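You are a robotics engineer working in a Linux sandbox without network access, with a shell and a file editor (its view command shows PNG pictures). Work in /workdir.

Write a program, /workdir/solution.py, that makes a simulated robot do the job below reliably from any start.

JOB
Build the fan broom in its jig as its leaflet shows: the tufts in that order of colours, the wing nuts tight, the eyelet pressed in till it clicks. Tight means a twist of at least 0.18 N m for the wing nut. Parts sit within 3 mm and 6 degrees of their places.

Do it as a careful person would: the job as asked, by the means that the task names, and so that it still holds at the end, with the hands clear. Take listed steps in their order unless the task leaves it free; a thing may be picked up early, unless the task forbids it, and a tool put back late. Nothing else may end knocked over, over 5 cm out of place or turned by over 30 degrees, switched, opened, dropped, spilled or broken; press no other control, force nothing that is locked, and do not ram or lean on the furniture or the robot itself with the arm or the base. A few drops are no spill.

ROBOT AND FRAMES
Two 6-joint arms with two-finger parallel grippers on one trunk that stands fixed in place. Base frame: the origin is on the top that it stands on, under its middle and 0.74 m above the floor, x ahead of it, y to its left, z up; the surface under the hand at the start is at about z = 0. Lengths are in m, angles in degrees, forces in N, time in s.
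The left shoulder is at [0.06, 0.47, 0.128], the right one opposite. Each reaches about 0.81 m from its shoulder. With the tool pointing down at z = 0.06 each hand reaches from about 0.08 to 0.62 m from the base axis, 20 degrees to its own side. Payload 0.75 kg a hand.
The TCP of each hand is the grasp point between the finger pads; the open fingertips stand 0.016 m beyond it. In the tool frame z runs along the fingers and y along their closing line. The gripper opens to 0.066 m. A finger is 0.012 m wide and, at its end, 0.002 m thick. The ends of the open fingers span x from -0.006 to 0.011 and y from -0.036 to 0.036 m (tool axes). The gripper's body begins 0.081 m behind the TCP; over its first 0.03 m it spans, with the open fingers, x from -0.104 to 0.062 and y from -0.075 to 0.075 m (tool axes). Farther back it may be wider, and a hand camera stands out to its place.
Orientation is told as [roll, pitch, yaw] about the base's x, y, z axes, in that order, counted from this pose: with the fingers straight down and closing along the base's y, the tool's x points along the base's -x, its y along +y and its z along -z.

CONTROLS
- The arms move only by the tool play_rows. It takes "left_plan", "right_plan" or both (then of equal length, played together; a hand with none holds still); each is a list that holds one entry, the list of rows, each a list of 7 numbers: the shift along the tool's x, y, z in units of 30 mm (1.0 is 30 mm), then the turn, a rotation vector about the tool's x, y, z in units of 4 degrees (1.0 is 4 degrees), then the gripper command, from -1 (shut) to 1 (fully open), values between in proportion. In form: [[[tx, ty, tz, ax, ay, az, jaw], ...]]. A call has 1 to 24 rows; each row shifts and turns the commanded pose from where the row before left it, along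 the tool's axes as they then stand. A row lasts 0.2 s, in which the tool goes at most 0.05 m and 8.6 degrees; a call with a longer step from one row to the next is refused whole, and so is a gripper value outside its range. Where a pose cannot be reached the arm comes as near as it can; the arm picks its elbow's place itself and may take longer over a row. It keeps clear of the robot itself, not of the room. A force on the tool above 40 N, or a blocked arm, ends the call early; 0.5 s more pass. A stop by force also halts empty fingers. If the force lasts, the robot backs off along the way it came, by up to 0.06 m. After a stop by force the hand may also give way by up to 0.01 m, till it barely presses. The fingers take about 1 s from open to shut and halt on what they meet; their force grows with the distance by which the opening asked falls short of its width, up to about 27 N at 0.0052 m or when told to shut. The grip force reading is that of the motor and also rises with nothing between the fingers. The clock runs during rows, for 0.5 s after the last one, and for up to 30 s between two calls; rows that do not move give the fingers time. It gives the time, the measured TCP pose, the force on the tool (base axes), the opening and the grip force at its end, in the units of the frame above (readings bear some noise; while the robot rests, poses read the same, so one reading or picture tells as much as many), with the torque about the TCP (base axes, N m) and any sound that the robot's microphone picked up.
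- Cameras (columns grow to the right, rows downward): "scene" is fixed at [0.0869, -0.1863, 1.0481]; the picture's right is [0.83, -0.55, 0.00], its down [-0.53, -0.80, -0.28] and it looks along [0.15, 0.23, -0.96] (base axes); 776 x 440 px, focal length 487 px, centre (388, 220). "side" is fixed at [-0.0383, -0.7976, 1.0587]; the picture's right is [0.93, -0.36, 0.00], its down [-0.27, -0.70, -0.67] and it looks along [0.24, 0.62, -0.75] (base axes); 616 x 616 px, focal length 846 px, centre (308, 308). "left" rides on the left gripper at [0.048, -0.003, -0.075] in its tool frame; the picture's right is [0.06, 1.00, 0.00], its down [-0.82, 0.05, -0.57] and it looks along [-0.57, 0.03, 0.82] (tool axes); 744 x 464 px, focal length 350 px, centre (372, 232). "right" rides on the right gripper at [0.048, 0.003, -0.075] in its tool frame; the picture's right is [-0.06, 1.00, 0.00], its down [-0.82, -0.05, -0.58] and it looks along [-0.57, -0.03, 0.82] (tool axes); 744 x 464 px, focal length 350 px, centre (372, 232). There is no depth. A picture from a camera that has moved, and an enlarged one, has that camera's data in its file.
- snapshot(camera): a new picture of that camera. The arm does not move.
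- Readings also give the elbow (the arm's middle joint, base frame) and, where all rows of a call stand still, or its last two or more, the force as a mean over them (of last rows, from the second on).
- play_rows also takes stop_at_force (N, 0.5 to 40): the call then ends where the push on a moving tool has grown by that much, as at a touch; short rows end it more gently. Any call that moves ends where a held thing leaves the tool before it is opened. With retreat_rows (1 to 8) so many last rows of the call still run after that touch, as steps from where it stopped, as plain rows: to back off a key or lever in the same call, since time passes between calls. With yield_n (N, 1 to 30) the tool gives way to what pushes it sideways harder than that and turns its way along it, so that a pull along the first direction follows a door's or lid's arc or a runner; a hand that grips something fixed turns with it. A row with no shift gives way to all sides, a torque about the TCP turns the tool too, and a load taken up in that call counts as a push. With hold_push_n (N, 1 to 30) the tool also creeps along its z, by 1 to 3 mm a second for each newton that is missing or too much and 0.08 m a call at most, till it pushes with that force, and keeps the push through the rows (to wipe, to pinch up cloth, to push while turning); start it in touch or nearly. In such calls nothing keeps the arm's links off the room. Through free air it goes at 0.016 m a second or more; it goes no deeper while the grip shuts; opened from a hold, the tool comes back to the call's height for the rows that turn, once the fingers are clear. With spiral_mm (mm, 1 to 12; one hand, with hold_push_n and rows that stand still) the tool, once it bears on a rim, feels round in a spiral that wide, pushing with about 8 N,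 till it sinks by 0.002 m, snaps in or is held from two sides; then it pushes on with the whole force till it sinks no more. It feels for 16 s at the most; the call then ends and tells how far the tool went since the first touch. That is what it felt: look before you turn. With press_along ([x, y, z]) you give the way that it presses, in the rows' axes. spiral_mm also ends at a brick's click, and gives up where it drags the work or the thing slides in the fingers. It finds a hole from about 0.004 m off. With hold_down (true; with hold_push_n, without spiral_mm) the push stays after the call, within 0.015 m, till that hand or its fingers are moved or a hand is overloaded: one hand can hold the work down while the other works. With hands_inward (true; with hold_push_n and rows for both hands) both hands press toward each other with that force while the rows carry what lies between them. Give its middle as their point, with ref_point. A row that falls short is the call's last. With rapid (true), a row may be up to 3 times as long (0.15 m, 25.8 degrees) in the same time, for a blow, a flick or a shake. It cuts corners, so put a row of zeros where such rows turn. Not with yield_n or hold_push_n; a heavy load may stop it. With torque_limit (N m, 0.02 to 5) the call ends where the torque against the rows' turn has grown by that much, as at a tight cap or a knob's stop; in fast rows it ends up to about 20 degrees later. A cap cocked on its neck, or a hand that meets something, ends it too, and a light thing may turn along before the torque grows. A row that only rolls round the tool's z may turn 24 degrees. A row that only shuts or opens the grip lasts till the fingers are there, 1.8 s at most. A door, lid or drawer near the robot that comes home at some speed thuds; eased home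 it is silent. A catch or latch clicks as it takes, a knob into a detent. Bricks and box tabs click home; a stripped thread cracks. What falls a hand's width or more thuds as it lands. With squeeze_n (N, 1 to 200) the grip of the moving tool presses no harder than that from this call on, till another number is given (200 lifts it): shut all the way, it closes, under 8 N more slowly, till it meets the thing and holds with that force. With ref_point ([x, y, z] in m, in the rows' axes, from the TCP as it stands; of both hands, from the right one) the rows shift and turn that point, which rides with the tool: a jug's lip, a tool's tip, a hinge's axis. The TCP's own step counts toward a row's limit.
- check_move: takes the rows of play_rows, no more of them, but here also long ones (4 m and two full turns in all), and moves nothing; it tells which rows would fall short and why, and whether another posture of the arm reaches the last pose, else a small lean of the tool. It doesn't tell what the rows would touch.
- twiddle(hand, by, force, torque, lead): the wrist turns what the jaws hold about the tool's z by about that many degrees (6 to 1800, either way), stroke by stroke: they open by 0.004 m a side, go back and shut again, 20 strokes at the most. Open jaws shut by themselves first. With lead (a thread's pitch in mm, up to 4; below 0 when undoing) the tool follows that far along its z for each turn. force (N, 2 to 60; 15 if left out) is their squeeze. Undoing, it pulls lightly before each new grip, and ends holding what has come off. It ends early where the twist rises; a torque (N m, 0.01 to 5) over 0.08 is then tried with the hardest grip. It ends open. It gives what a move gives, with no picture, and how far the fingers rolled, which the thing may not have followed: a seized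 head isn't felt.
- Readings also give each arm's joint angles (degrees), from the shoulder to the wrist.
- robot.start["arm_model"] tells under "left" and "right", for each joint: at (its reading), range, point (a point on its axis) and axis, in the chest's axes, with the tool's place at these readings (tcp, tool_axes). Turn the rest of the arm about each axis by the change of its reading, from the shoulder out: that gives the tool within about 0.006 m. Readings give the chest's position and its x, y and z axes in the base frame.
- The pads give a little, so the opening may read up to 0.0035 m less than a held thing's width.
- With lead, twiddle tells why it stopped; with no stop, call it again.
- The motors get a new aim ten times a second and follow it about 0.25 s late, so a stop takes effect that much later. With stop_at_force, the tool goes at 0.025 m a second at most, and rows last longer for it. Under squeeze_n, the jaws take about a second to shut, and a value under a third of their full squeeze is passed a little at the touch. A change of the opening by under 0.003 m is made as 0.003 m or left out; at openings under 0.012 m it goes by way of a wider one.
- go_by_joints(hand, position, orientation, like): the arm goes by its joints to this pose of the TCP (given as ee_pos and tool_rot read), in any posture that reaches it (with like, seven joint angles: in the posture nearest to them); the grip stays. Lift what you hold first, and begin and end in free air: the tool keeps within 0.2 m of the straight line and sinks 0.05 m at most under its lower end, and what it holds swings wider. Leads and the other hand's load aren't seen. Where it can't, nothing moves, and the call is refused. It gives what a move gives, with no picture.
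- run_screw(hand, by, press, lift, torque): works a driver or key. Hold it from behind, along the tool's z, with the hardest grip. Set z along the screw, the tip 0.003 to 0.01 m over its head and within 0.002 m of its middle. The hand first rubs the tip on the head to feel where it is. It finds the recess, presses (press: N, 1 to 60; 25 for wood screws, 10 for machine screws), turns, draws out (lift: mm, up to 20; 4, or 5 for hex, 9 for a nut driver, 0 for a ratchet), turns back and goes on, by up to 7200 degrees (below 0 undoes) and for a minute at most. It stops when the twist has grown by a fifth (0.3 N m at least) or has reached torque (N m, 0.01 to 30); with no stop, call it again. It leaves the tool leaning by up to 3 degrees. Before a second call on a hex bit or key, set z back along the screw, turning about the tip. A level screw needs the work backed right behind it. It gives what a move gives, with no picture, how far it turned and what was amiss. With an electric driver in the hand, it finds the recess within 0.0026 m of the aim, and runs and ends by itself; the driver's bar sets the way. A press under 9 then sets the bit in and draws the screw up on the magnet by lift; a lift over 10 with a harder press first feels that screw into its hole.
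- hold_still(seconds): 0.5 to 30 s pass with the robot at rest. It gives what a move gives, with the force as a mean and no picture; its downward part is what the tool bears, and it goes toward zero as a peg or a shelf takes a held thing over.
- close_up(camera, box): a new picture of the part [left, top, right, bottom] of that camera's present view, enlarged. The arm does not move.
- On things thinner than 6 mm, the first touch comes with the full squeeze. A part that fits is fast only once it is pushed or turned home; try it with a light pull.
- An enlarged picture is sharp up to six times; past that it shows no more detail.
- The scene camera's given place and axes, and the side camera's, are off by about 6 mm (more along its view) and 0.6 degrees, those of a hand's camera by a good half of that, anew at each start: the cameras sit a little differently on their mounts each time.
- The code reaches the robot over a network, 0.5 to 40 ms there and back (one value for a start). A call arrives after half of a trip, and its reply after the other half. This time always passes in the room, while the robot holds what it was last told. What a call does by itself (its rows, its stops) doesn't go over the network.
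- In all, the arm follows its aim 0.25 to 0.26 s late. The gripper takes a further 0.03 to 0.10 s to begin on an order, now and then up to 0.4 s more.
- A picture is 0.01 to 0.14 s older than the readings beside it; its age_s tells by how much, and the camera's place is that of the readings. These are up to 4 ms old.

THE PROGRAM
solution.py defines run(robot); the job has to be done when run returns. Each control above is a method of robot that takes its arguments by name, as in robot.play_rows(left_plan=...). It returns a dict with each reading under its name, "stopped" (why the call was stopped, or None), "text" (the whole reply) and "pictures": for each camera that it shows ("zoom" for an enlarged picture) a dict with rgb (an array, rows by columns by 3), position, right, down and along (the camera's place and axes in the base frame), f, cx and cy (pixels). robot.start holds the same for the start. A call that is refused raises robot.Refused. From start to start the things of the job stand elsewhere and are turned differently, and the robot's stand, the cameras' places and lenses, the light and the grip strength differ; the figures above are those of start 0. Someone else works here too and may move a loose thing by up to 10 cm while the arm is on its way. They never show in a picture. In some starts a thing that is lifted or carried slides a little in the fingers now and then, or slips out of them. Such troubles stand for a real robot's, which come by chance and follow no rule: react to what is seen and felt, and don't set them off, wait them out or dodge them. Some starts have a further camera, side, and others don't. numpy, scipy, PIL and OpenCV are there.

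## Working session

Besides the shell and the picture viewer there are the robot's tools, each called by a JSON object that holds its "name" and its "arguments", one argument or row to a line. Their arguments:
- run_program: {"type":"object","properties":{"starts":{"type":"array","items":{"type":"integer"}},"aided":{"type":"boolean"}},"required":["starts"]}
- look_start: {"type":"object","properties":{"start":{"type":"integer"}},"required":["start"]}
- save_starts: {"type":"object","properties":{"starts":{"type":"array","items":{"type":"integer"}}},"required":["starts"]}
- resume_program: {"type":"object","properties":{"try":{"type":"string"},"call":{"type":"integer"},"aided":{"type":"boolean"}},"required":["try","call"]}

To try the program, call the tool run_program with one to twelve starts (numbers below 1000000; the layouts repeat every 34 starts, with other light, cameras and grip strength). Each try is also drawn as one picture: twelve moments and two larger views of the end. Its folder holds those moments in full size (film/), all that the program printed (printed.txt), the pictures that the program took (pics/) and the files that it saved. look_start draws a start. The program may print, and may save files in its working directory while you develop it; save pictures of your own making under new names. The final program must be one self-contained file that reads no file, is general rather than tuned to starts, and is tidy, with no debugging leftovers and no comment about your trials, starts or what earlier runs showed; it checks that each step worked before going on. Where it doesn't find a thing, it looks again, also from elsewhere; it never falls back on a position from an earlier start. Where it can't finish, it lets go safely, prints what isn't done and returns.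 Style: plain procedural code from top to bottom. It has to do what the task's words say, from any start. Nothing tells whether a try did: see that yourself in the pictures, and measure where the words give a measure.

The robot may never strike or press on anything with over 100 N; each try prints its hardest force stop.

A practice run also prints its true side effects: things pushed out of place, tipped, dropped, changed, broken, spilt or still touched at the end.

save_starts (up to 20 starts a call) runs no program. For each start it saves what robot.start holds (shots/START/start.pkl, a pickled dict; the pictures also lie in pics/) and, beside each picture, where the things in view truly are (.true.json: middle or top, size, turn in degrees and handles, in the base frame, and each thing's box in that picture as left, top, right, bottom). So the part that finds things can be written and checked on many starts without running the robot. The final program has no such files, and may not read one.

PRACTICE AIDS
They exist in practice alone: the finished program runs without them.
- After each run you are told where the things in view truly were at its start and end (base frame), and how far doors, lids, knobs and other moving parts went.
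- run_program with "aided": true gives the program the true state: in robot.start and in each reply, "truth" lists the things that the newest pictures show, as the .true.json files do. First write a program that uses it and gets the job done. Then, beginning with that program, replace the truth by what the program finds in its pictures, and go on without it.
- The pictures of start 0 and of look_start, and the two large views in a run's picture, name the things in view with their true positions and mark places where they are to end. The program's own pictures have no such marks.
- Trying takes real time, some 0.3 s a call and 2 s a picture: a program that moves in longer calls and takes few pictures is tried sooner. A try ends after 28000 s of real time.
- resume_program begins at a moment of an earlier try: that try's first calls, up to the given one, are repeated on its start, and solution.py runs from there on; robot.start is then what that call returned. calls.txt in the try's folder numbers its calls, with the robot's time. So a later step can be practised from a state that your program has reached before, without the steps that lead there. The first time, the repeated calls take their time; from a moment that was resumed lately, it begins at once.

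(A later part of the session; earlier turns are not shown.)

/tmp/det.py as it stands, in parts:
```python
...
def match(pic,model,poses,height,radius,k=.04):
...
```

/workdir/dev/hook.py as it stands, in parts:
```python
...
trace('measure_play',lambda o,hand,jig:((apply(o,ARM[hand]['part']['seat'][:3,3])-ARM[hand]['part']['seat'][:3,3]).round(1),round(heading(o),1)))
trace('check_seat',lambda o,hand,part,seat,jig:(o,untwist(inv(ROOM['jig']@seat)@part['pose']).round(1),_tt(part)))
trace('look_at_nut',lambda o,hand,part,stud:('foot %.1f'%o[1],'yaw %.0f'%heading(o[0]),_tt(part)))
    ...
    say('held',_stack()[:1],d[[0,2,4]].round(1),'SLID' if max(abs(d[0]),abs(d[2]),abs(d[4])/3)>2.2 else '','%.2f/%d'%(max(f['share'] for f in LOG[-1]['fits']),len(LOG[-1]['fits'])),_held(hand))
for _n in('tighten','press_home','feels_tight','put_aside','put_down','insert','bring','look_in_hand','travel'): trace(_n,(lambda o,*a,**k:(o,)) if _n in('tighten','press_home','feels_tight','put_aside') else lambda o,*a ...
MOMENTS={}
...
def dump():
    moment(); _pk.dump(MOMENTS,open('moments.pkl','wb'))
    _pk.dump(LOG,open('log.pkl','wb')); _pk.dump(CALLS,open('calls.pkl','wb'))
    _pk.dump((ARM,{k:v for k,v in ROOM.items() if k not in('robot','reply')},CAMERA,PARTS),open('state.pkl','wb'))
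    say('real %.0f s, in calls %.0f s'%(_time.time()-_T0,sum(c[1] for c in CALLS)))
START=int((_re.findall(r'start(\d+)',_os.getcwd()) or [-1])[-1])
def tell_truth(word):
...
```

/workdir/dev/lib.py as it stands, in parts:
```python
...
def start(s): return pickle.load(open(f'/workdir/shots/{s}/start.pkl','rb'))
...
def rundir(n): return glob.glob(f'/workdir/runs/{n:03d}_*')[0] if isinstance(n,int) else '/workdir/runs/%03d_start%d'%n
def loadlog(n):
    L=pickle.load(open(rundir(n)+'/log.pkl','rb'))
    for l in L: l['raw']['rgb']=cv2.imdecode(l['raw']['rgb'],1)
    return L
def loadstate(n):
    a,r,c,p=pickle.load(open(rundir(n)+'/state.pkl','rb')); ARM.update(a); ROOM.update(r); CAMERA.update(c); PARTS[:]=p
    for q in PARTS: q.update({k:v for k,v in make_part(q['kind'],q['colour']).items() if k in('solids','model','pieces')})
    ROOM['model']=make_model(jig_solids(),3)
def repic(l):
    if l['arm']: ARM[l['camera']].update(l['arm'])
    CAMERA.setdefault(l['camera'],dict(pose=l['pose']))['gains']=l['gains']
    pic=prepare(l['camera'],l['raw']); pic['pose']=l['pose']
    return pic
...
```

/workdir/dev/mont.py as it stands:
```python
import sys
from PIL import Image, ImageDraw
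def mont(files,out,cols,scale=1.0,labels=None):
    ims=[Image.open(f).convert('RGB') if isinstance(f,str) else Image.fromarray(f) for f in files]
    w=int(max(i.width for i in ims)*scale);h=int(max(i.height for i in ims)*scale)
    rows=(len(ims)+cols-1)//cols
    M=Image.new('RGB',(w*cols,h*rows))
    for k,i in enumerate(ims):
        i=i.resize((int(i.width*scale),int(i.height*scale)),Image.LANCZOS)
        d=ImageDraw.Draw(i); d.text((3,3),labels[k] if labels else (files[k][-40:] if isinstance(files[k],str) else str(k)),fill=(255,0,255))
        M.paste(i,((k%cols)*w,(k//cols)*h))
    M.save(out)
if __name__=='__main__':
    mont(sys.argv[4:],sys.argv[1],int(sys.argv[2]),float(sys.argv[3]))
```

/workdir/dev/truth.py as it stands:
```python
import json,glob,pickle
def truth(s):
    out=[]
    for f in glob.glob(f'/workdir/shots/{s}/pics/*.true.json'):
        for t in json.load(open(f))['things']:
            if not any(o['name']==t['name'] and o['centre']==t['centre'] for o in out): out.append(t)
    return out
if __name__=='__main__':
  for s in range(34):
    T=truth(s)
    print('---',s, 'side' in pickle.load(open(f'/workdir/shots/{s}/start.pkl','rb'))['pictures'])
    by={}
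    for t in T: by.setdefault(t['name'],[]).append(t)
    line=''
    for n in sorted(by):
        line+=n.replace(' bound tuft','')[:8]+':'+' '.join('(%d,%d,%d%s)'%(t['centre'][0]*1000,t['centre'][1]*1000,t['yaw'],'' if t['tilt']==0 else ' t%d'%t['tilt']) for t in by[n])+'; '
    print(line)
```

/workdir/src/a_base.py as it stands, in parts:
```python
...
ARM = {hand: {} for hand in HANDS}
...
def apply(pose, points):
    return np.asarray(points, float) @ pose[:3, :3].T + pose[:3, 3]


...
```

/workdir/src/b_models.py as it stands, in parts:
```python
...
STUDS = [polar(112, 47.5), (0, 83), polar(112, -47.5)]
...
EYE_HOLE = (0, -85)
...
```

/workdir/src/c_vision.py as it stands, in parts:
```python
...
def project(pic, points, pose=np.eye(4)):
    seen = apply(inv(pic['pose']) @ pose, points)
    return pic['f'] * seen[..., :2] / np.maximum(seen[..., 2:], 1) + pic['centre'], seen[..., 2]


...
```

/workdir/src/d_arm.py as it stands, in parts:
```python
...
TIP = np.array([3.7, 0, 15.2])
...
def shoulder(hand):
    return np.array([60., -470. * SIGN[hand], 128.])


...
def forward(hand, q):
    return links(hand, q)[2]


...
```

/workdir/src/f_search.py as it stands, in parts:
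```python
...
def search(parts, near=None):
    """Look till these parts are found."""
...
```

```bash
cd /workdir && cat > dev/sum.py <<'EOF'
import sys,re,glob
# compact story of a run: sum.py RUN [STARTS...]  (env FROM=kind)
run=int(sys.argv[1]); starts=sys.argv[2:] or sorted((re.search(r'start(\d+)',d).group(1) for d in glob.glob('/workdir/runs/%03d_*'%run)),key=int)
for s in starts:
    out=[]; cur=None
    for l in open('/workdir/runs/%03d_start%s/log.txt'%(run,s)):
        m=re.match(r'\[(\d+) t(\d+) p(\d+)\] (.*)',l)
        if not m: continue
        n,t,p,x=m.groups()
        if x.startswith('plan ====='):
            k=re.match(r'plan ===== (.*?) \(.*\) (left|right) (seat|rest)',x); c=re.search(r'cost (\d+)',x).group(1)
            nm=k.group(1); nm=nm[0].upper() if 'tuft' in nm else nm[0]
            out.append(' %s%s%s@%s'%(nm,k.group(2)[0] if k.group(3)=='rest' else k.group(2)[0].upper(),'(%s)'%c if int(c)>12 else '',p)); last=''
        elif 'TROUBLE' in x:
            r=x.split('TROUBLE')[1].strip()[:46].replace('the ','')
            if not out or out[-1]!='{%s}'%r: out.append('{%s}'%r)
        elif x.startswith('check_seat'): out.append('+' if 'True' in x[:16] else '-')
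        elif x.startswith('lower False'): out.append('x')
        elif 'SLID' in x: out.append('~')
        elif x.startswith('pick False'): out.append('?')
        elif x.startswith('tighten'): out.append('T' if 'True' in x else 't!')
        elif x.startswith('press_home'): out.append('P' if 'True' in x else 'p!')
        elif x.startswith('search'): out.append('S' if 'True' in x[:12] else 's!')
        elif x.startswith('heard'): out.append('<%s>'%x[7:12])
        elif x.startswith('STOP') and 'torque' not in x and 'held thing' not in x: out.append('[%s]'%x.split(':')[1][:25])
        elif x.startswith('real'): out.append(' '+x.split(',')[0])
    print('==',s,''.join(out)[:int(__import__('os').environ.get('MAX',900))])
EOF
python3 dev/sum.py 30
```

```text
== 0 S BL@20- BL@32+ YL@44- YL@58- YL@70- YL@82x+ YL@98- YL@112+ RL@124x+ RL@140- RL@152- RL@164+ GL@178x+ GL@198+ cR@210+ wR@222+ wR@240xxx+ wR@275+ nl(19)@289 nL@294{nut was gone when hand came down}S nL@301{nut was gone when hand came down}S nL@308{nut was not where it had been seen}S nL@314{nut was gone when hand came down}S nL@321+T nr(17)@338 nL@343x+T nl(17)@361 nL@366{nut was gone when hand came down}S nL@376{nut was not where it had been seen}S nL@384+T eR@401xxxx{eyelet would not go in} eR@429+<snap>P real 2534 s
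== 2 S BL@23+ YL@35+ YL@47+ RL@63xxxx{red tuft would not go in} RL@90+ RL@102+ GL@116+ GL@128- GL@140~~+ cR@154+ wR@172~xxxx{washer would not go in} wR@194{washer was not where it had been seen}S wR@271xxxx{washer would not go in} wR@301{washer was not where it had been seen}s!{washer was not found}s!{washer was not found}S wR@821xxxx{washer would not go in} wR@841{washer was not where it had been seen}s!{washer was not found}s!{washer was not found}s!{washer was not found}s!{washer was not found}s!{washer was not found}s!{washer was not found} real 2739 s
== 3 S BL@24+ YL@36+ YL@48+ RL@60+ RL@72+ GL@84+ GL@96- GR@108~x+ cR@126xx+ wR@150+ wR@168~x+ wR@189+ nr(16)@201{a pose is out of reach} nr(16)@203 nR@208x~xxx{nut would not go in} nR@232~xxxx{nut would not go in} nR@254xxxx{nut would not go in} nR@276~xxxx{nut would not go in} nR@302x+T nr(16)@324 nR@329xxxx{nut would not go in} nR@355xxxx{nut would not go in} nR@375xxxx{nut would not go in} nR@407xxxx{nut would not go in} nR@447xxxx{nut would not go in} nR@471xxxx{nut would not go in} nR@529xxxx{nut would not go in} nR@587xxxx{nut would not go in} nR@633xxxx{nut would not go in} nR@691xxxx{nut would not go in} nR@749xxxx{nut would not go in} nR@807xxxx{nut would not go in} nR@865xxxx{nut would not go in} real 4674 s
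== 8 S BL@22{blue tuft was gone when hand came down}S BL@25+ YL@39+ YL@51[ the arm was blocked (upp]{left arm was stopped: stopped in row 4 (le}[ the arm was blocked (upp]{left arm was stopped: stopped in row 3 (le} YL@54+ RL@66+ RL@78+ GL@90+ GL@102~- GR@116+ cR@128x+ wR@147xxxx{washer would not go in} wR@167{washer was not where it had been seen}S wR@232+ wR@244{washer was not where it had been seen}S{no hold on washer is within reach} real 809 s
== 11 S nl(20)@30? nl(21)@31 BL@36+ YL@48+ YL@60+ RL@72+ RL@84+ GL@96+ GR@108~x+ cR@126xxxx{clamp would not go in} cR@144+ wR@156x+ wR@173xxxx{washer would not go in} wR@195?{no hold on washer is within reach} real 781 s
== 29  real 36 s
```

```bash
cd /workdir && cat > dev/seg.sh <<'EOF'
#!/bin/bash
# seg.sh RUN START P0 P1 [grep -v pattern]
awk -v a=$3 -v b=$4 '{p=$3; gsub(/[^0-9]/,"",p); if (p+0>=a && p+0<=b) print}' /workdir/runs/$(printf %03d $1)_start$2/log.txt | grep -v -E "${5:-spot_metal|fit recognise}" | sed -E 's/ t[0-9]+ p/ p/; s/ +/ /g' | cut -c1-${W:-170}
EOF
chmod +x dev/seg.sh; dev/seg.sh 30 8 147 167; cd dev; python3 show.py 30 8 148 149 150 152 153 155 156 159 162
```

```text
[440 p147] fit fit_coloured clamp 0.80 111 [-3. 1.7 0.4 0.6 0.2 0.5]
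[440 p147] check_seat True [ 0.5 0.4 -0.9 0.8 0.5 -0.1] [([335, -53, 39], -90.0, 0, [0.034, 0.043])]
[440 p147] plan ===== washer ([473, -304, 13], 0, 0) right seat w22/34 lean 7,7 cost 2
[442 p148] find_again ([471, -304, 13], -166, 0)
[446 p149] fit pick washer 0.81 158 [-0.3 0.1 3.2 -0.4 -0.1 -0.7]
[455 p150] held ['pick'] [-0.4 0.3 0.2] 0.83/1 [('err', [7, 5, 2], 'tilt 0/0')]
[455 p150] pick True width 20.3
[458 p151] held ['insert'] [-0. 0. -0.1] 0.68/1 [('err', [8, 5, 0], 'tilt 1/0')]
[459 p152] fit look_at_seat jig 0.67 115 [ 0.3 0.4 0.3 -0.4 -0. 0.2]
[460 p153] fit measure_play jig 0.29 5 [0.3 0.5 0. 0. 0. 0. ]
[460 p153] measure_play [0. 0. 0.] 0.0
[465 p154] held ['line_up'] [ 0.1 -0.3 0.5] 0.67/1 [('err', [8, 5, 1], 'tilt 1/0')]
[466 p155] fit look_at_seat jig 0.30 63 [-0.4 0.1 -0.8 0.4 0.1 0. ]
[466 p155] line_up [ 0.4 -0.1 0.6 -0.5 0. 0.4]
[469 p156] held ['lower'] [-0.3 -0.3 -0.4] 0.65/1 [('err', [8, 4, 0], 'tilt 1/1')]
[469 p156] lower False 7.300000000000001 [ 2.1 -0.6 4.7 0.1 0.6 -0.1]
[477 p157] held ['line_up'] [ 0.1 -0.2 0.4] 0.72/1 [('err', [8, 4, 1], 'tilt 1/0')]
[478 p158] fit look_at_seat jig 0.46 90 [ 0.4 0.3 0.4 -0.6 -0.2 -0.4]
[485 p159] held ['line_up'] [-0. 0. -0.1] 0.63/1 [('err', [7, 4, 0], 'tilt 1/0')]
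[486 p160] fit look_at_seat jig 0.39 66 [-0.1 -0.2 -0.3 0.2 -0.1 0.1]
[486 p160] line_up [ 0.3 -0. -0.2 0.1 0. -0.2]
[489 p161] held ['lower'] [-0.1 0.2 -0.5] 0.68/1 [('err', [7, 4, 1], 'tilt 0/1')]
[489 p161] lower False 7.300000000000001 [ 2.1 -0.7 4.7 0.3 -0.5 -0.4]
[499 p162] held ['line_up'] [ 0.1 -0.2 0.5] 0.67/1 [('err', [8, 4, 1], 'tilt 1/1')]
[500 p163] fit look_at_seat jig 0.44 75 [ 0.1 0.2 0.2 -0.2 -0.1 0.1]
[500 p163] line_up [-0.5 0.1 0.4 -0.4 -0. -0.6]
[503 p164] held ['lower'] [-0.1 0.1 -0.4] 0.67/1 [('err', [7, 4, 1], 'tilt 1/1')]
[503 p164] lower False 7.300000000000001 [ 1.9 0.3 4.5 0.1 -0.2 -0.2]
[512 p165] held ['line_up'] [ 0. -0. -0.] 0.73/1 [('err', [8, 4, 0], 'tilt 1/1')]
[513 p166] fit look_at_seat jig 0.30 56 [-1.3 0.6 -1.9 1. 0.3 0.3]
[513 p166] line_up [-0.1 0.3 -0.2 0.1 -0. -0.2]
[516 p167] held ['lower'] [ 0. -0.1 0.1] 0.70/1 [('err', [7, 4, 1], 'tilt 1/1')]
[516 p167] lower False 7.300000000000001 [ 2.1 0.4 4.4 -0.4 -0.2 -0.3]
[517 p167] insert TROUBLE the washer would not go in
[517 p167] bring TROUBLE the washer would not go in
[521 p167] put_aside None
[521 p167] plan ===== washer ([424, -55, 60], 75, 1) right seat w22/34 lean 7,7 cost 2
```

View /workdir/viz/show.png

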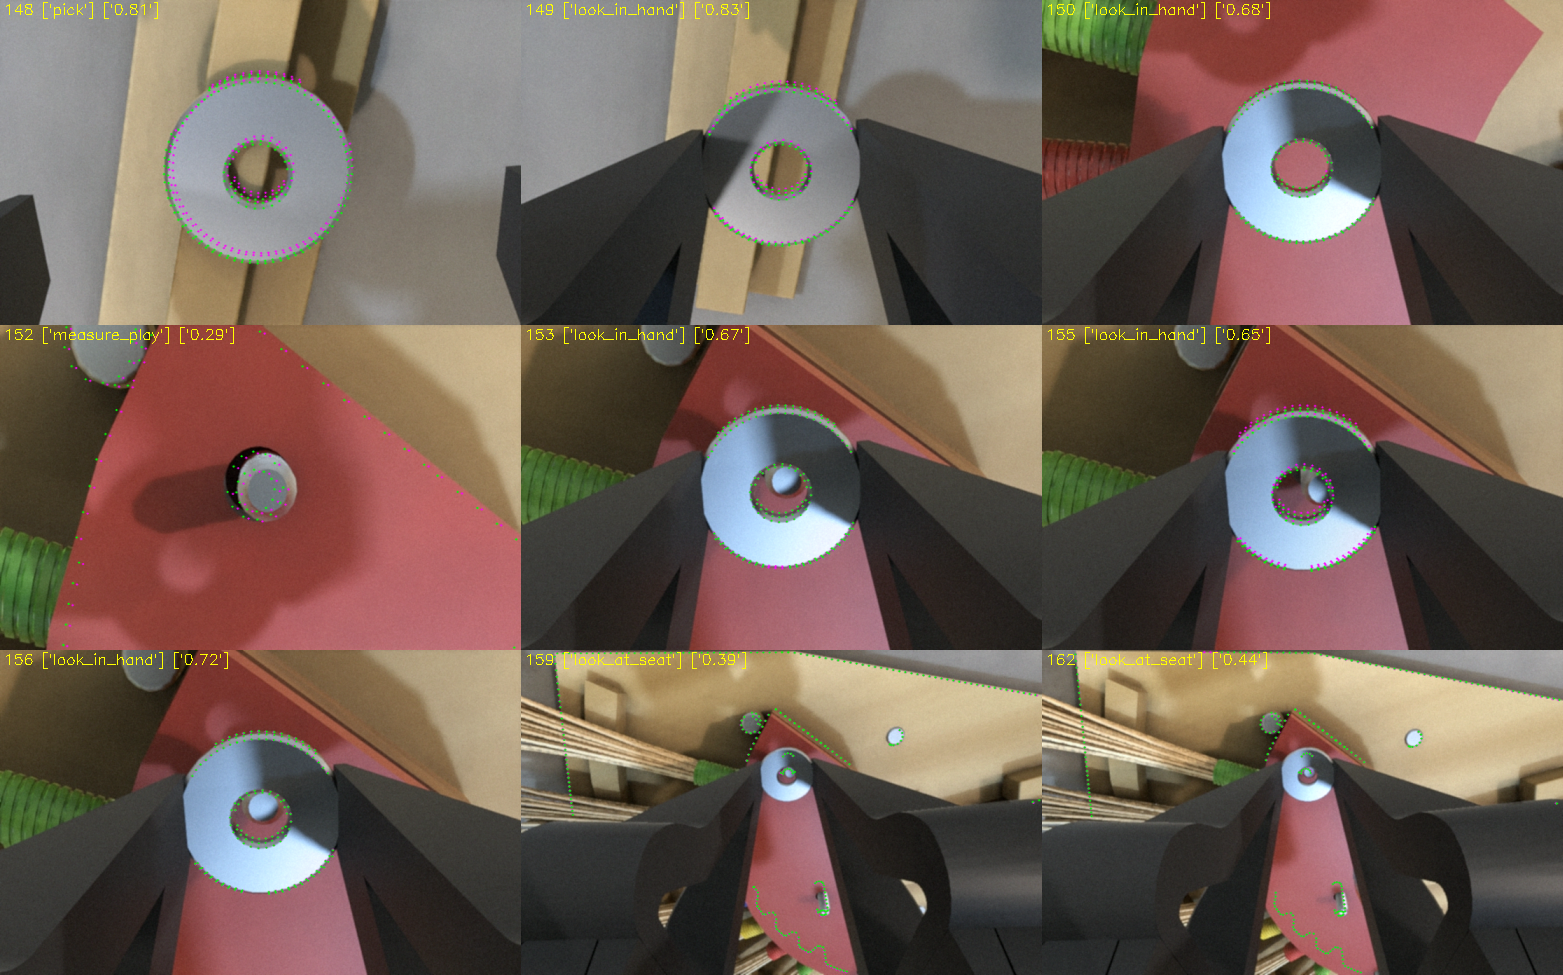

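```bash
cd /workdir/dev && cat > calls.py <<'EOF'
exec(open('/workdir/dev/lib.py').read())
run=(int(sys.argv[1]),int(sys.argv[2])); a,b=int(sys.argv[3]),int(sys.argv[4]); h=sys.argv[5]
loadstate(run); C=pickle.load(open(rundir(run)+'/calls.pkl','rb')); off=ARM[h]['offsets']
p0=apply(forward(h,C[a][2][h][0]+off),TIP); r=p0-shoulder(h); r[2]=0; r/=norm(r); B=np.array([r,np.cross((0,0,1),r),(0,0,1)])
for i in range(a,b):
    c=C[i]
    if not c[3] and c[0]!='go_by_joints': continue
    q,s=c[2][h]; print(i+1,c[6][2:5],'rtz',(B@(apply(forward(h,q+off),TIP)-p0)).round(1),'cmd-read',(s-q).round(2),'F',(B@c[5][h][:3]).round())
print(q.round())
EOF
python3 calls.py 30 8 464 504 right | sed "s/'//g; s/  */ /g"
```

```text
467 [slide, lower, insert] rtz [ 1.8 0.1 -2.6] cmd-read [-0.14 -0.05 0.17 0.2 -0.16 0.13] F [ 4. 1. 10.]
468 [slide, lower, insert] rtz [ 1.9 0.1 -2.6] cmd-read [-0.14 -0.08 0.23 0.12 0.09 0.09] F [-1. 0. 7.]
470 [slide, insert, bring] rtz [3.1 0.3 2.7] cmd-read [-0.05 -1.98 -0.4 0.1 0. -0.08] F [-3. 0. -4.]
471 [slide, go, line_up] rtz [ 1.4 0.4 -2.8] cmd-read [-0.27 -2.41 0.7 0.36 -0.64 -0.07] F [18. 2. 0.]
472 [settle, go, line_up] rtz [ 1.6 0.6 -2.7] cmd-read [-0.23 -2.3 0.51 0.2 -0.4 -0.15] F [11. 1. -1.]
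473 [settle, go, line_up] rtz [ 1.6 0.9 -2. ] cmd-read [-0.21 -2.4 0.56 -0. -0.36 0.07] F [16. 1. -1.]
474 [settle, go, line_up] rtz [ 0.2 0.4 -1.1] cmd-read [-0.25 -2.15 -0.01 0. -0.07 0.17] F [16. 2. -1.]
475 [settle, go, line_up] rtz [-0.6 0.8 -0.8] cmd-read [-0.24 -1.79 -0.46 0.14 -0.07 0.11] F [-3. -0. -4.]
476 [settle, go, line_up] rtz [-0.4 -0.7 -0.4] cmd-read [-0.11 -1.73 -0.07 -0.07 -0.41 0.07] F [ 3. 1. -2.]
479 [slide, go, line_up] rtz [ 0.7 -1.2 -1.8] cmd-read [ 0.27 -0.32 -1.08 -0.3 0.56 -0.03] F [-14. -1. -2.]
480 [settle, go, line_up] rtz [ 0.9 -0.6 0.7] cmd-read [ 0.19 -1.55 -0.36 -0.26 -0.21 0.07] F [-6. -0. -4.]
481 [settle, go, line_up] rtz [ 1. -0.5 0.9] cmd-read [ 0.13 -1.83 0.34 -0.17 -0.61 0.12] F [ 3. -0. -1.]
482 [settle, go, line_up] rtz [ 0.9 -0.2 0.9] cmd-read [ 0.05 -1.93 0.26 -0.06 -0.49 0.02] F [12. 1. -1.]
483 [settle, go, line_up] rtz [ 1.2 -0. -0.1] cmd-read [-0.04 -1.58 0.02 -0.13 -0.18 -0.03] F [14. 1. 0.]
484 [settle, go, line_up] rtz [ 0.5 -0.3 -0.9] cmd-read [-0.02 -1.67 -0.29 -0.13 0.21 -0.01] F [15. 1. 0.]
487 [slide, lower, insert] rtz [ 2.4 -0.1 -2.3] cmd-read [-0. -0.15 0.44 -0.06 -0.47 -0.01] F [ 0. 0. 10.]
488 [slide, lower, insert] rtz [ 2.5 -0. -2.3] cmd-read [-0.07 -0.17 0.48 -0.06 -0.48 0.02] F [-1. 1. 11.]
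490 [slide, insert, bring] rtz [ 2.4 0.9 -0.1] cmd-read [-0.09 -2.04 -0.86 -0.01 0.25 -0.21] F [ 1. -0. -5.]
491 [slide, go, line_up] rtz [ 1. 0.3 -2. ] cmd-read [ 0.03 -1.98 0.02 -0.12 -0.18 -0.27] F [17. 3. 0.]
492 [settle, go, line_up] rtz [ 1. 0.3 -2. ] cmd-read [-0.22 -2.04 0.13 0.1 -0.07 0.05] F [ 9. 1. -2.]
493 [settle, go, line_up] rtz [ 1. 0.6 -0.7] cmd-read [-0.24 -1.97 -0.15 0.05 -0.05 0.06] F [18. 1. 1.]
494 [settle, go, line_up] rtz [ 0.3 0.3 -0.7] cmd-read [-0.28 -1.69 -0.38 -0.05 0.27 -0.21] F [ 8. -0. -3.]
495 [settle, go, line_up] rtz [-0.3 0.2 -0.6] cmd-read [-0.32 -0.81 -0.89 0.06 0.04 -0.2 ] F [ 0. 1. -1.]
496 [settle, go, line_up] rtz [ 1.4 0.3 -0.3] cmd-read [-0.36 -0.64 -0.61 0.15 -0.1 -0.03] F [-4. -0. -0.]
497 [settle, go, line_up] rtz [ 0.2 0.3 -0.7] cmd-read [-0.35 -1.71 -0.21 0.11 0.18 -0.02] F [10. 0. -2.]
498 [settle, go, line_up] rtz [-0. -0.4 -0.1] cmd-read [-0.29 -1.31 -0.49 0.1 -0.27 -0.05] F [-7. -0. -3.]
501 [slide, lower, insert] rtz [ 2.1 0.8 -2.3] cmd-read [-0.26 -0.07 0.25 0.22 -0.4 -0.44] F [ 1. -0. 11.]
502 [slide, lower, insert] rtz [ 2.1 0.8 -2.4] cmd-read [-0.26 -0.07 0.24 0.18 -0.38 -0.46] F [2. 1. 9.]
504 [slide, insert, bring] rtz [3. 2.1 2.6] cmd-read [-0.09 -2.06 -0.34 -0.06 -0.13 0. ] F [-2. 0. -4.]
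[ 53. 41. 59. -13. 79. -108.]
```

```bash
cd /workdir; dev/seg.sh 30 3 329 345; cd dev; python3 show.py 30 3 329 330 331 332 333 334 335 336 337
```

```text
[1219 p329] find_again ([530, -515, 10], -59, 0)
[1219 p329] plan ===== nut ([530, -515, 10], -59, 0) right seat w14/28 lean 0,0 cost 1
[1222 p330] find_again ([533, -514, 10], -60, 0)
[1224 p331] fit pick nut 0.89 206 [-0.8 0.4 -0.3 -0.2 0.1 0.3]
[1231 p332] held ['pick'] [-0.4 -0.3 -0.2] 0.89/1 [('err', [-2, 3, 0], 'tilt 0/0')]
[1231 p332] pick True width 12.9
[1234 p333] held ['insert'] [0. 0. 0.] 0.91/1 [('err', [-2, 1, 1], 'tilt 0/0')]
[1235 p334] fit look_at_seat jig 0.59 95 [ 2.4 1.2 1.3 -0.7 0.7 -0.3]
[1236 p335] fit measure_play jig 0.42 5 [-0.2 -0.2 -0. -0. -0. -0. ]
[1236 p335] measure_play [0. 0. 0.] 0.0
[1246 p336] held ['line_up'] [ 0.1 -0.1 0.1] 0.87/1 [('err', [-2, 1, 0], 'tilt 1/1')]
[1247 p337] fit look_at_seat jig 0.62 119 [ 0.1 -0.1 -0.5 0.1 -0.1 -0.3]
[1257 p338] held ['line_up'] [-0.1 0.1 -0.1] 0.87/1 [('err', [-2, 2, 0], 'tilt 1/0')]
[1258 p339] fit look_at_seat jig 0.61 117 [ 0.2 -0.1 0.1 0.1 0. -0. ]
[1264 p340] held ['line_up'] [ 0. -0. 0.] 0.86/1 [('err', [-2, 1, 0], 'tilt 1/0')]
[1265 p341] fit look_at_seat jig 0.60 116 [-0.2 -0. 0.3 0. -0. 0. ]
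[1265 p341] line_up [-0.3 -0.3 -0.5 -0.1 0. -0.2]
[1268 p342] held ['lower'] [ 0. -0.1 0. ] 0.86/1 [('err', [-1, 1, 0], 'tilt 0/0')]
[1268 p342] lower False -0.5 [ 0.3 -1.2 3.3 -0.3 -0.3 0.1]
[1279 p343] held ['line_up'] [-0. 0.1 -0. ] 0.84/1 [('err', [-2, 2, 0], 'tilt 1/0')]
[1280 p344] fit look_at_seat jig 0.56 107 [-0.1 -0. -0.3 0. -0.1 -0.1]
[1282 p345] held ['line_up'] [ 0. -0. 0.] 0.88/1 [('err', [-1, 1, 1], 'tilt 1/0')]
```

View /workdir/viz/show.png

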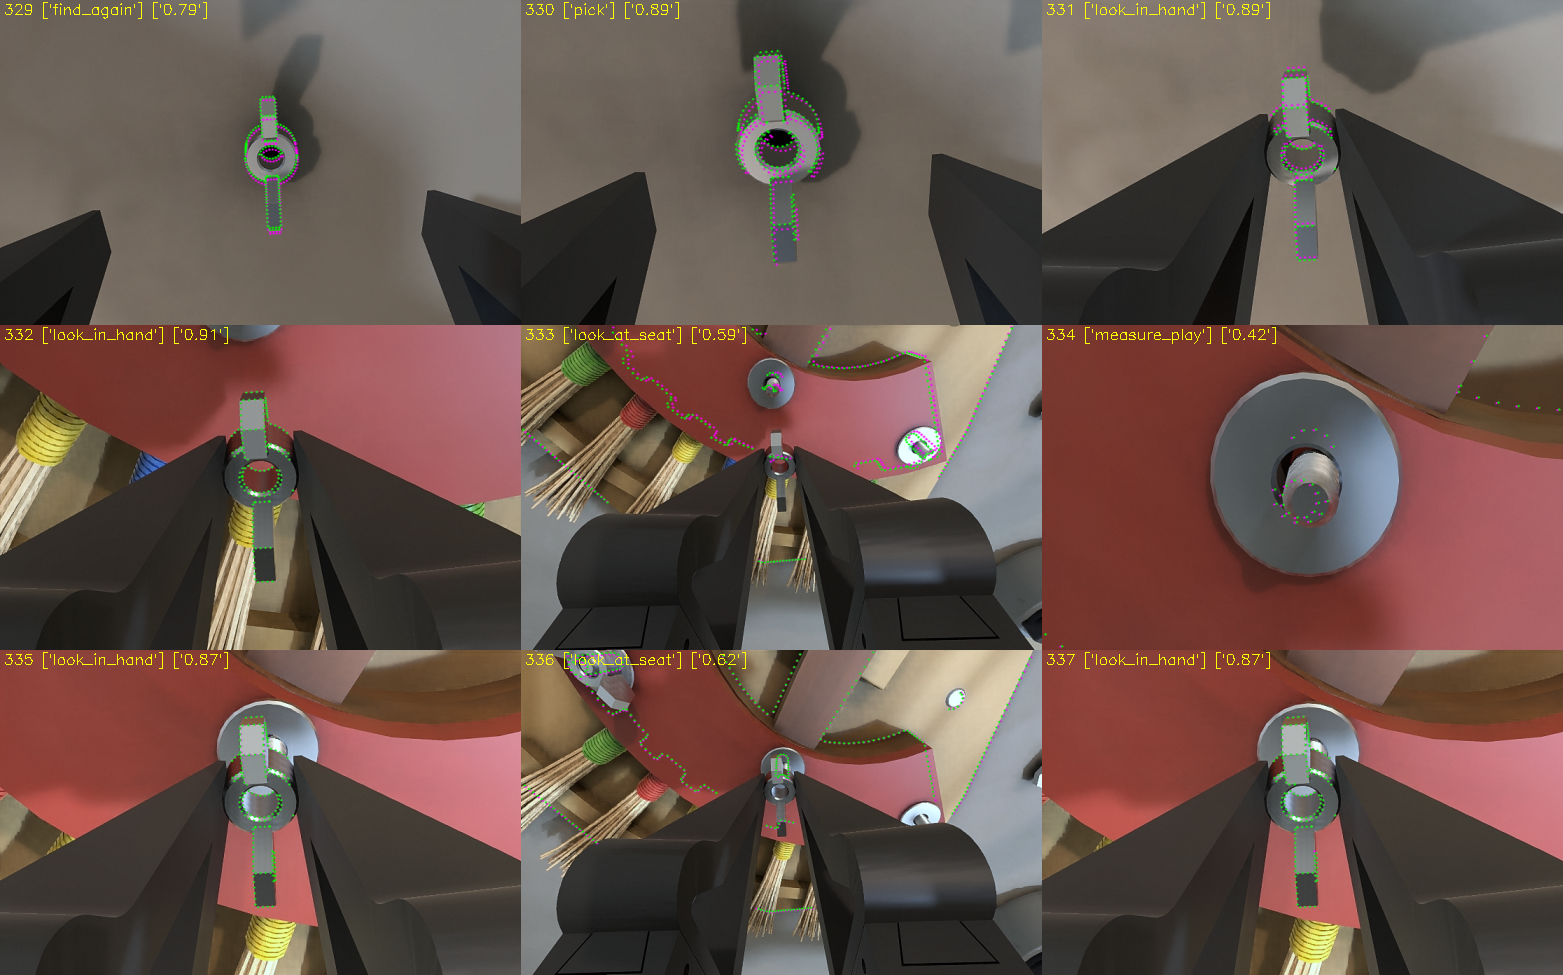

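```bash
cd /workdir/dev && ./py <<'EOF'
D=[]
for s in (0,2,3,8,11):
    run=(30,s); loadstate(run); L=loadlog(run); n=0
    for i,l in enumerate(L):
        if 'measure_play' in l['stack'] and l['arm']['hold']['width'] in (22,14,23) and l['fits']:
            k={22:'washer',14:'nut',23:'eyelet'}[l['arm']['hold']['width']]
            if s==3 and k=='nut':
                n+=1
                if n>7: continue
            l=dict(l,truth=None); jig=l['fits'][0]['guess']; mid=l['fits'][0]['points'].mean(0)
            seat=min(STUDS+[EYE_HOLE],key=lambda p:norm(np.array(p)-mid[:2])); D.append((s,i,k,l,jig,seat,dict(ARM[l['camera']],part=None)))
pickle.dump(D,open('/workdir/ck/studs.pkl','wb')); print(len(D))
ims=[];lab=[]
for s,i,k,l,jig,seat,_ in D:
    pic=repic(l); u,v=project(pic,np.array([(*seat,30 if k=='eyelet' else 52.)]),jig)[0][0]
    ims.append(cv2.getRectSubPix(u8(pic['rgb']),(190,190),(u,v))); lab.append('%d/%d %s'%(s,i,k))
mont(ims,'/workdir/viz/a.png',8,1,lab)
EOF
```

```text
25
```

View /workdir/viz/a.png

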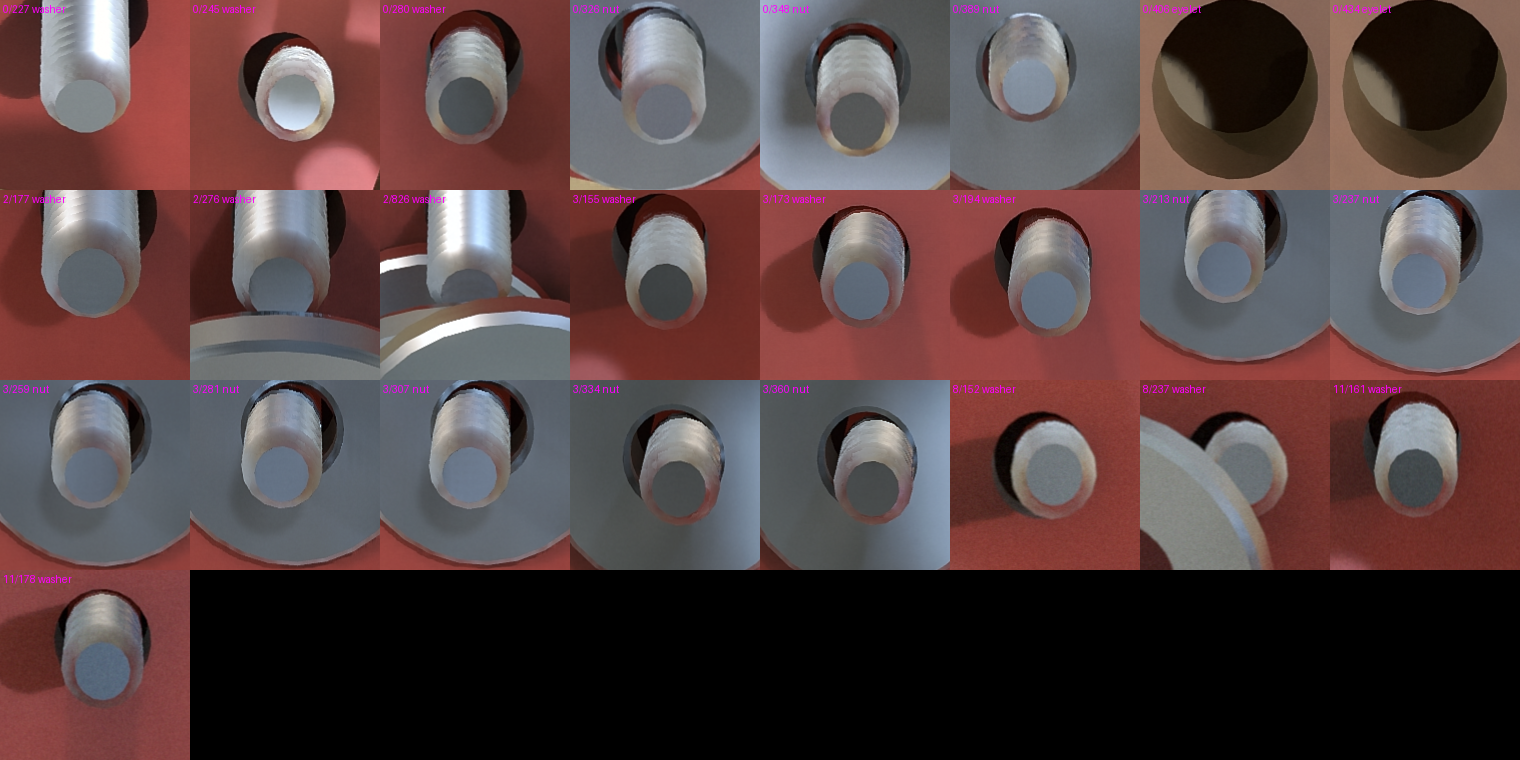

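```bash
cd /workdir; grep -l spiral exp/*.py runs/0[12]*/solution.py | head; for r in $(grep -l spiral_mm runs/0[12]*/solution.py | head -3); do d=$(dirname $r); echo == $d; grep -n -B3 -A6 spiral_mm $r | cut -c1-200 | head -24; grep -i -E "spiral|felt|sank|feel" $d/printed.txt | cut -c1-420 | head -8; done
```

```text
exp/n2.py
runs/020_start11/solution.py
== runs/020_start11
1193-    travel(hand,shift(z=e+4)@s@inv(ARM[hand]['held']))
1194-    goal=line_up(hand,seat,e+2.5,.6); ROOM['goal']=goal; checkpoint('washer lined up')
1195-    slide(hand,shift(1.5,2,e+1.5)@goal,2); say('off',apply(tool(hand),TIP)-apply(goal,TIP))
1196:    r=raw(hand,[[0,0,0,0,0,0,-1]]*4,hold_push_n=5,spiral_mm=4); text(r); say('after',apply(tool(hand),TIP)-apply(goal,TIP))
1197-    look_in_hand(hand,take(hand)); tell_truth('washer')
1198-    let_go(hand,30); slide(hand,tool(hand)@shift(z=-45),10); jaws(hand,FULL_OPEN)
1199-    part['pose']=goal@ARM[hand]['held']; look_at_part(hand,part,2); add_to_jig(part); tell_truth('washer')
1200-    nuts=sorted([p for p in PARTS if p['kind']=='nut'],key=lambda p:-p['pose'][0,3])
1201-    upright(nuts[0],[(x,y) for x in (220,300,380) for y in (-350,-420,-500)]); checkpoint('upright')
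1202-
[91 t133 p24] STOP stopped in row 4 (right hand): it sank and bears again, or is held from two sides; the commanded pose is now the measured one
[91 t133 p24] ['t: 132.8', 'right_ee_pos: [0.3497, -0.0569, 0.0626]', 'right_tool_rot: [-0.5, -1.0, 13.8]', 'right_contact_force: [-4.0, -5.5, -1.0]', 'right_mean force: [0.45, -0.9, 7.64]', 'right_ft_torque: [0.21, -0.14, -0.01]', 'right_gripper_width: 0.0191', 'right_finger_force: 33.1', 'the right tool went since the first touch: [0.0063, -0.0054, -0.0065]', 'stopped in row 4 (right hand): it sank and bears again,
```

```bash
cd /workdir; ls; wc -l src/*.py; ls dev exp ck 2>/dev/null
```

```text
ck
dev
exp
pics
runs
shots
solution.py
src
start0
viz
   83 src/a_base.py
  112 src/b_models.py
  194 src/c_vision.py
  281 src/d_arm.py
  200 src/e_calib.py
  279 src/f_search.py
  140 src/g_plan.py
  277 src/h_handle.py
  177 src/i_finish.py
 1743 total
ck:
11_127.70.pkl
11_53.10.pkl
11_56.30.pkl
studs.pkl

dev:
ba.py
build.py
calls.py
cams.pkl
ev_search.py
ev_track.py
exp_base.py
fit1.py
fit2.py
fit3.py
hook.py
kin.py
leaflets.pkl
lib.py
m.pkl
mont.py
plan.py
py
seg.sh
show.py
sub.py
sum.py
track0.py
truth.py
util.py

exp:
cal.py
common.py
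data.py
e1.py
e2.py
ident.py
m1.py
n1.py
n2.py
n3.py
n4.py
n5.py
s1.py
z1.py
```

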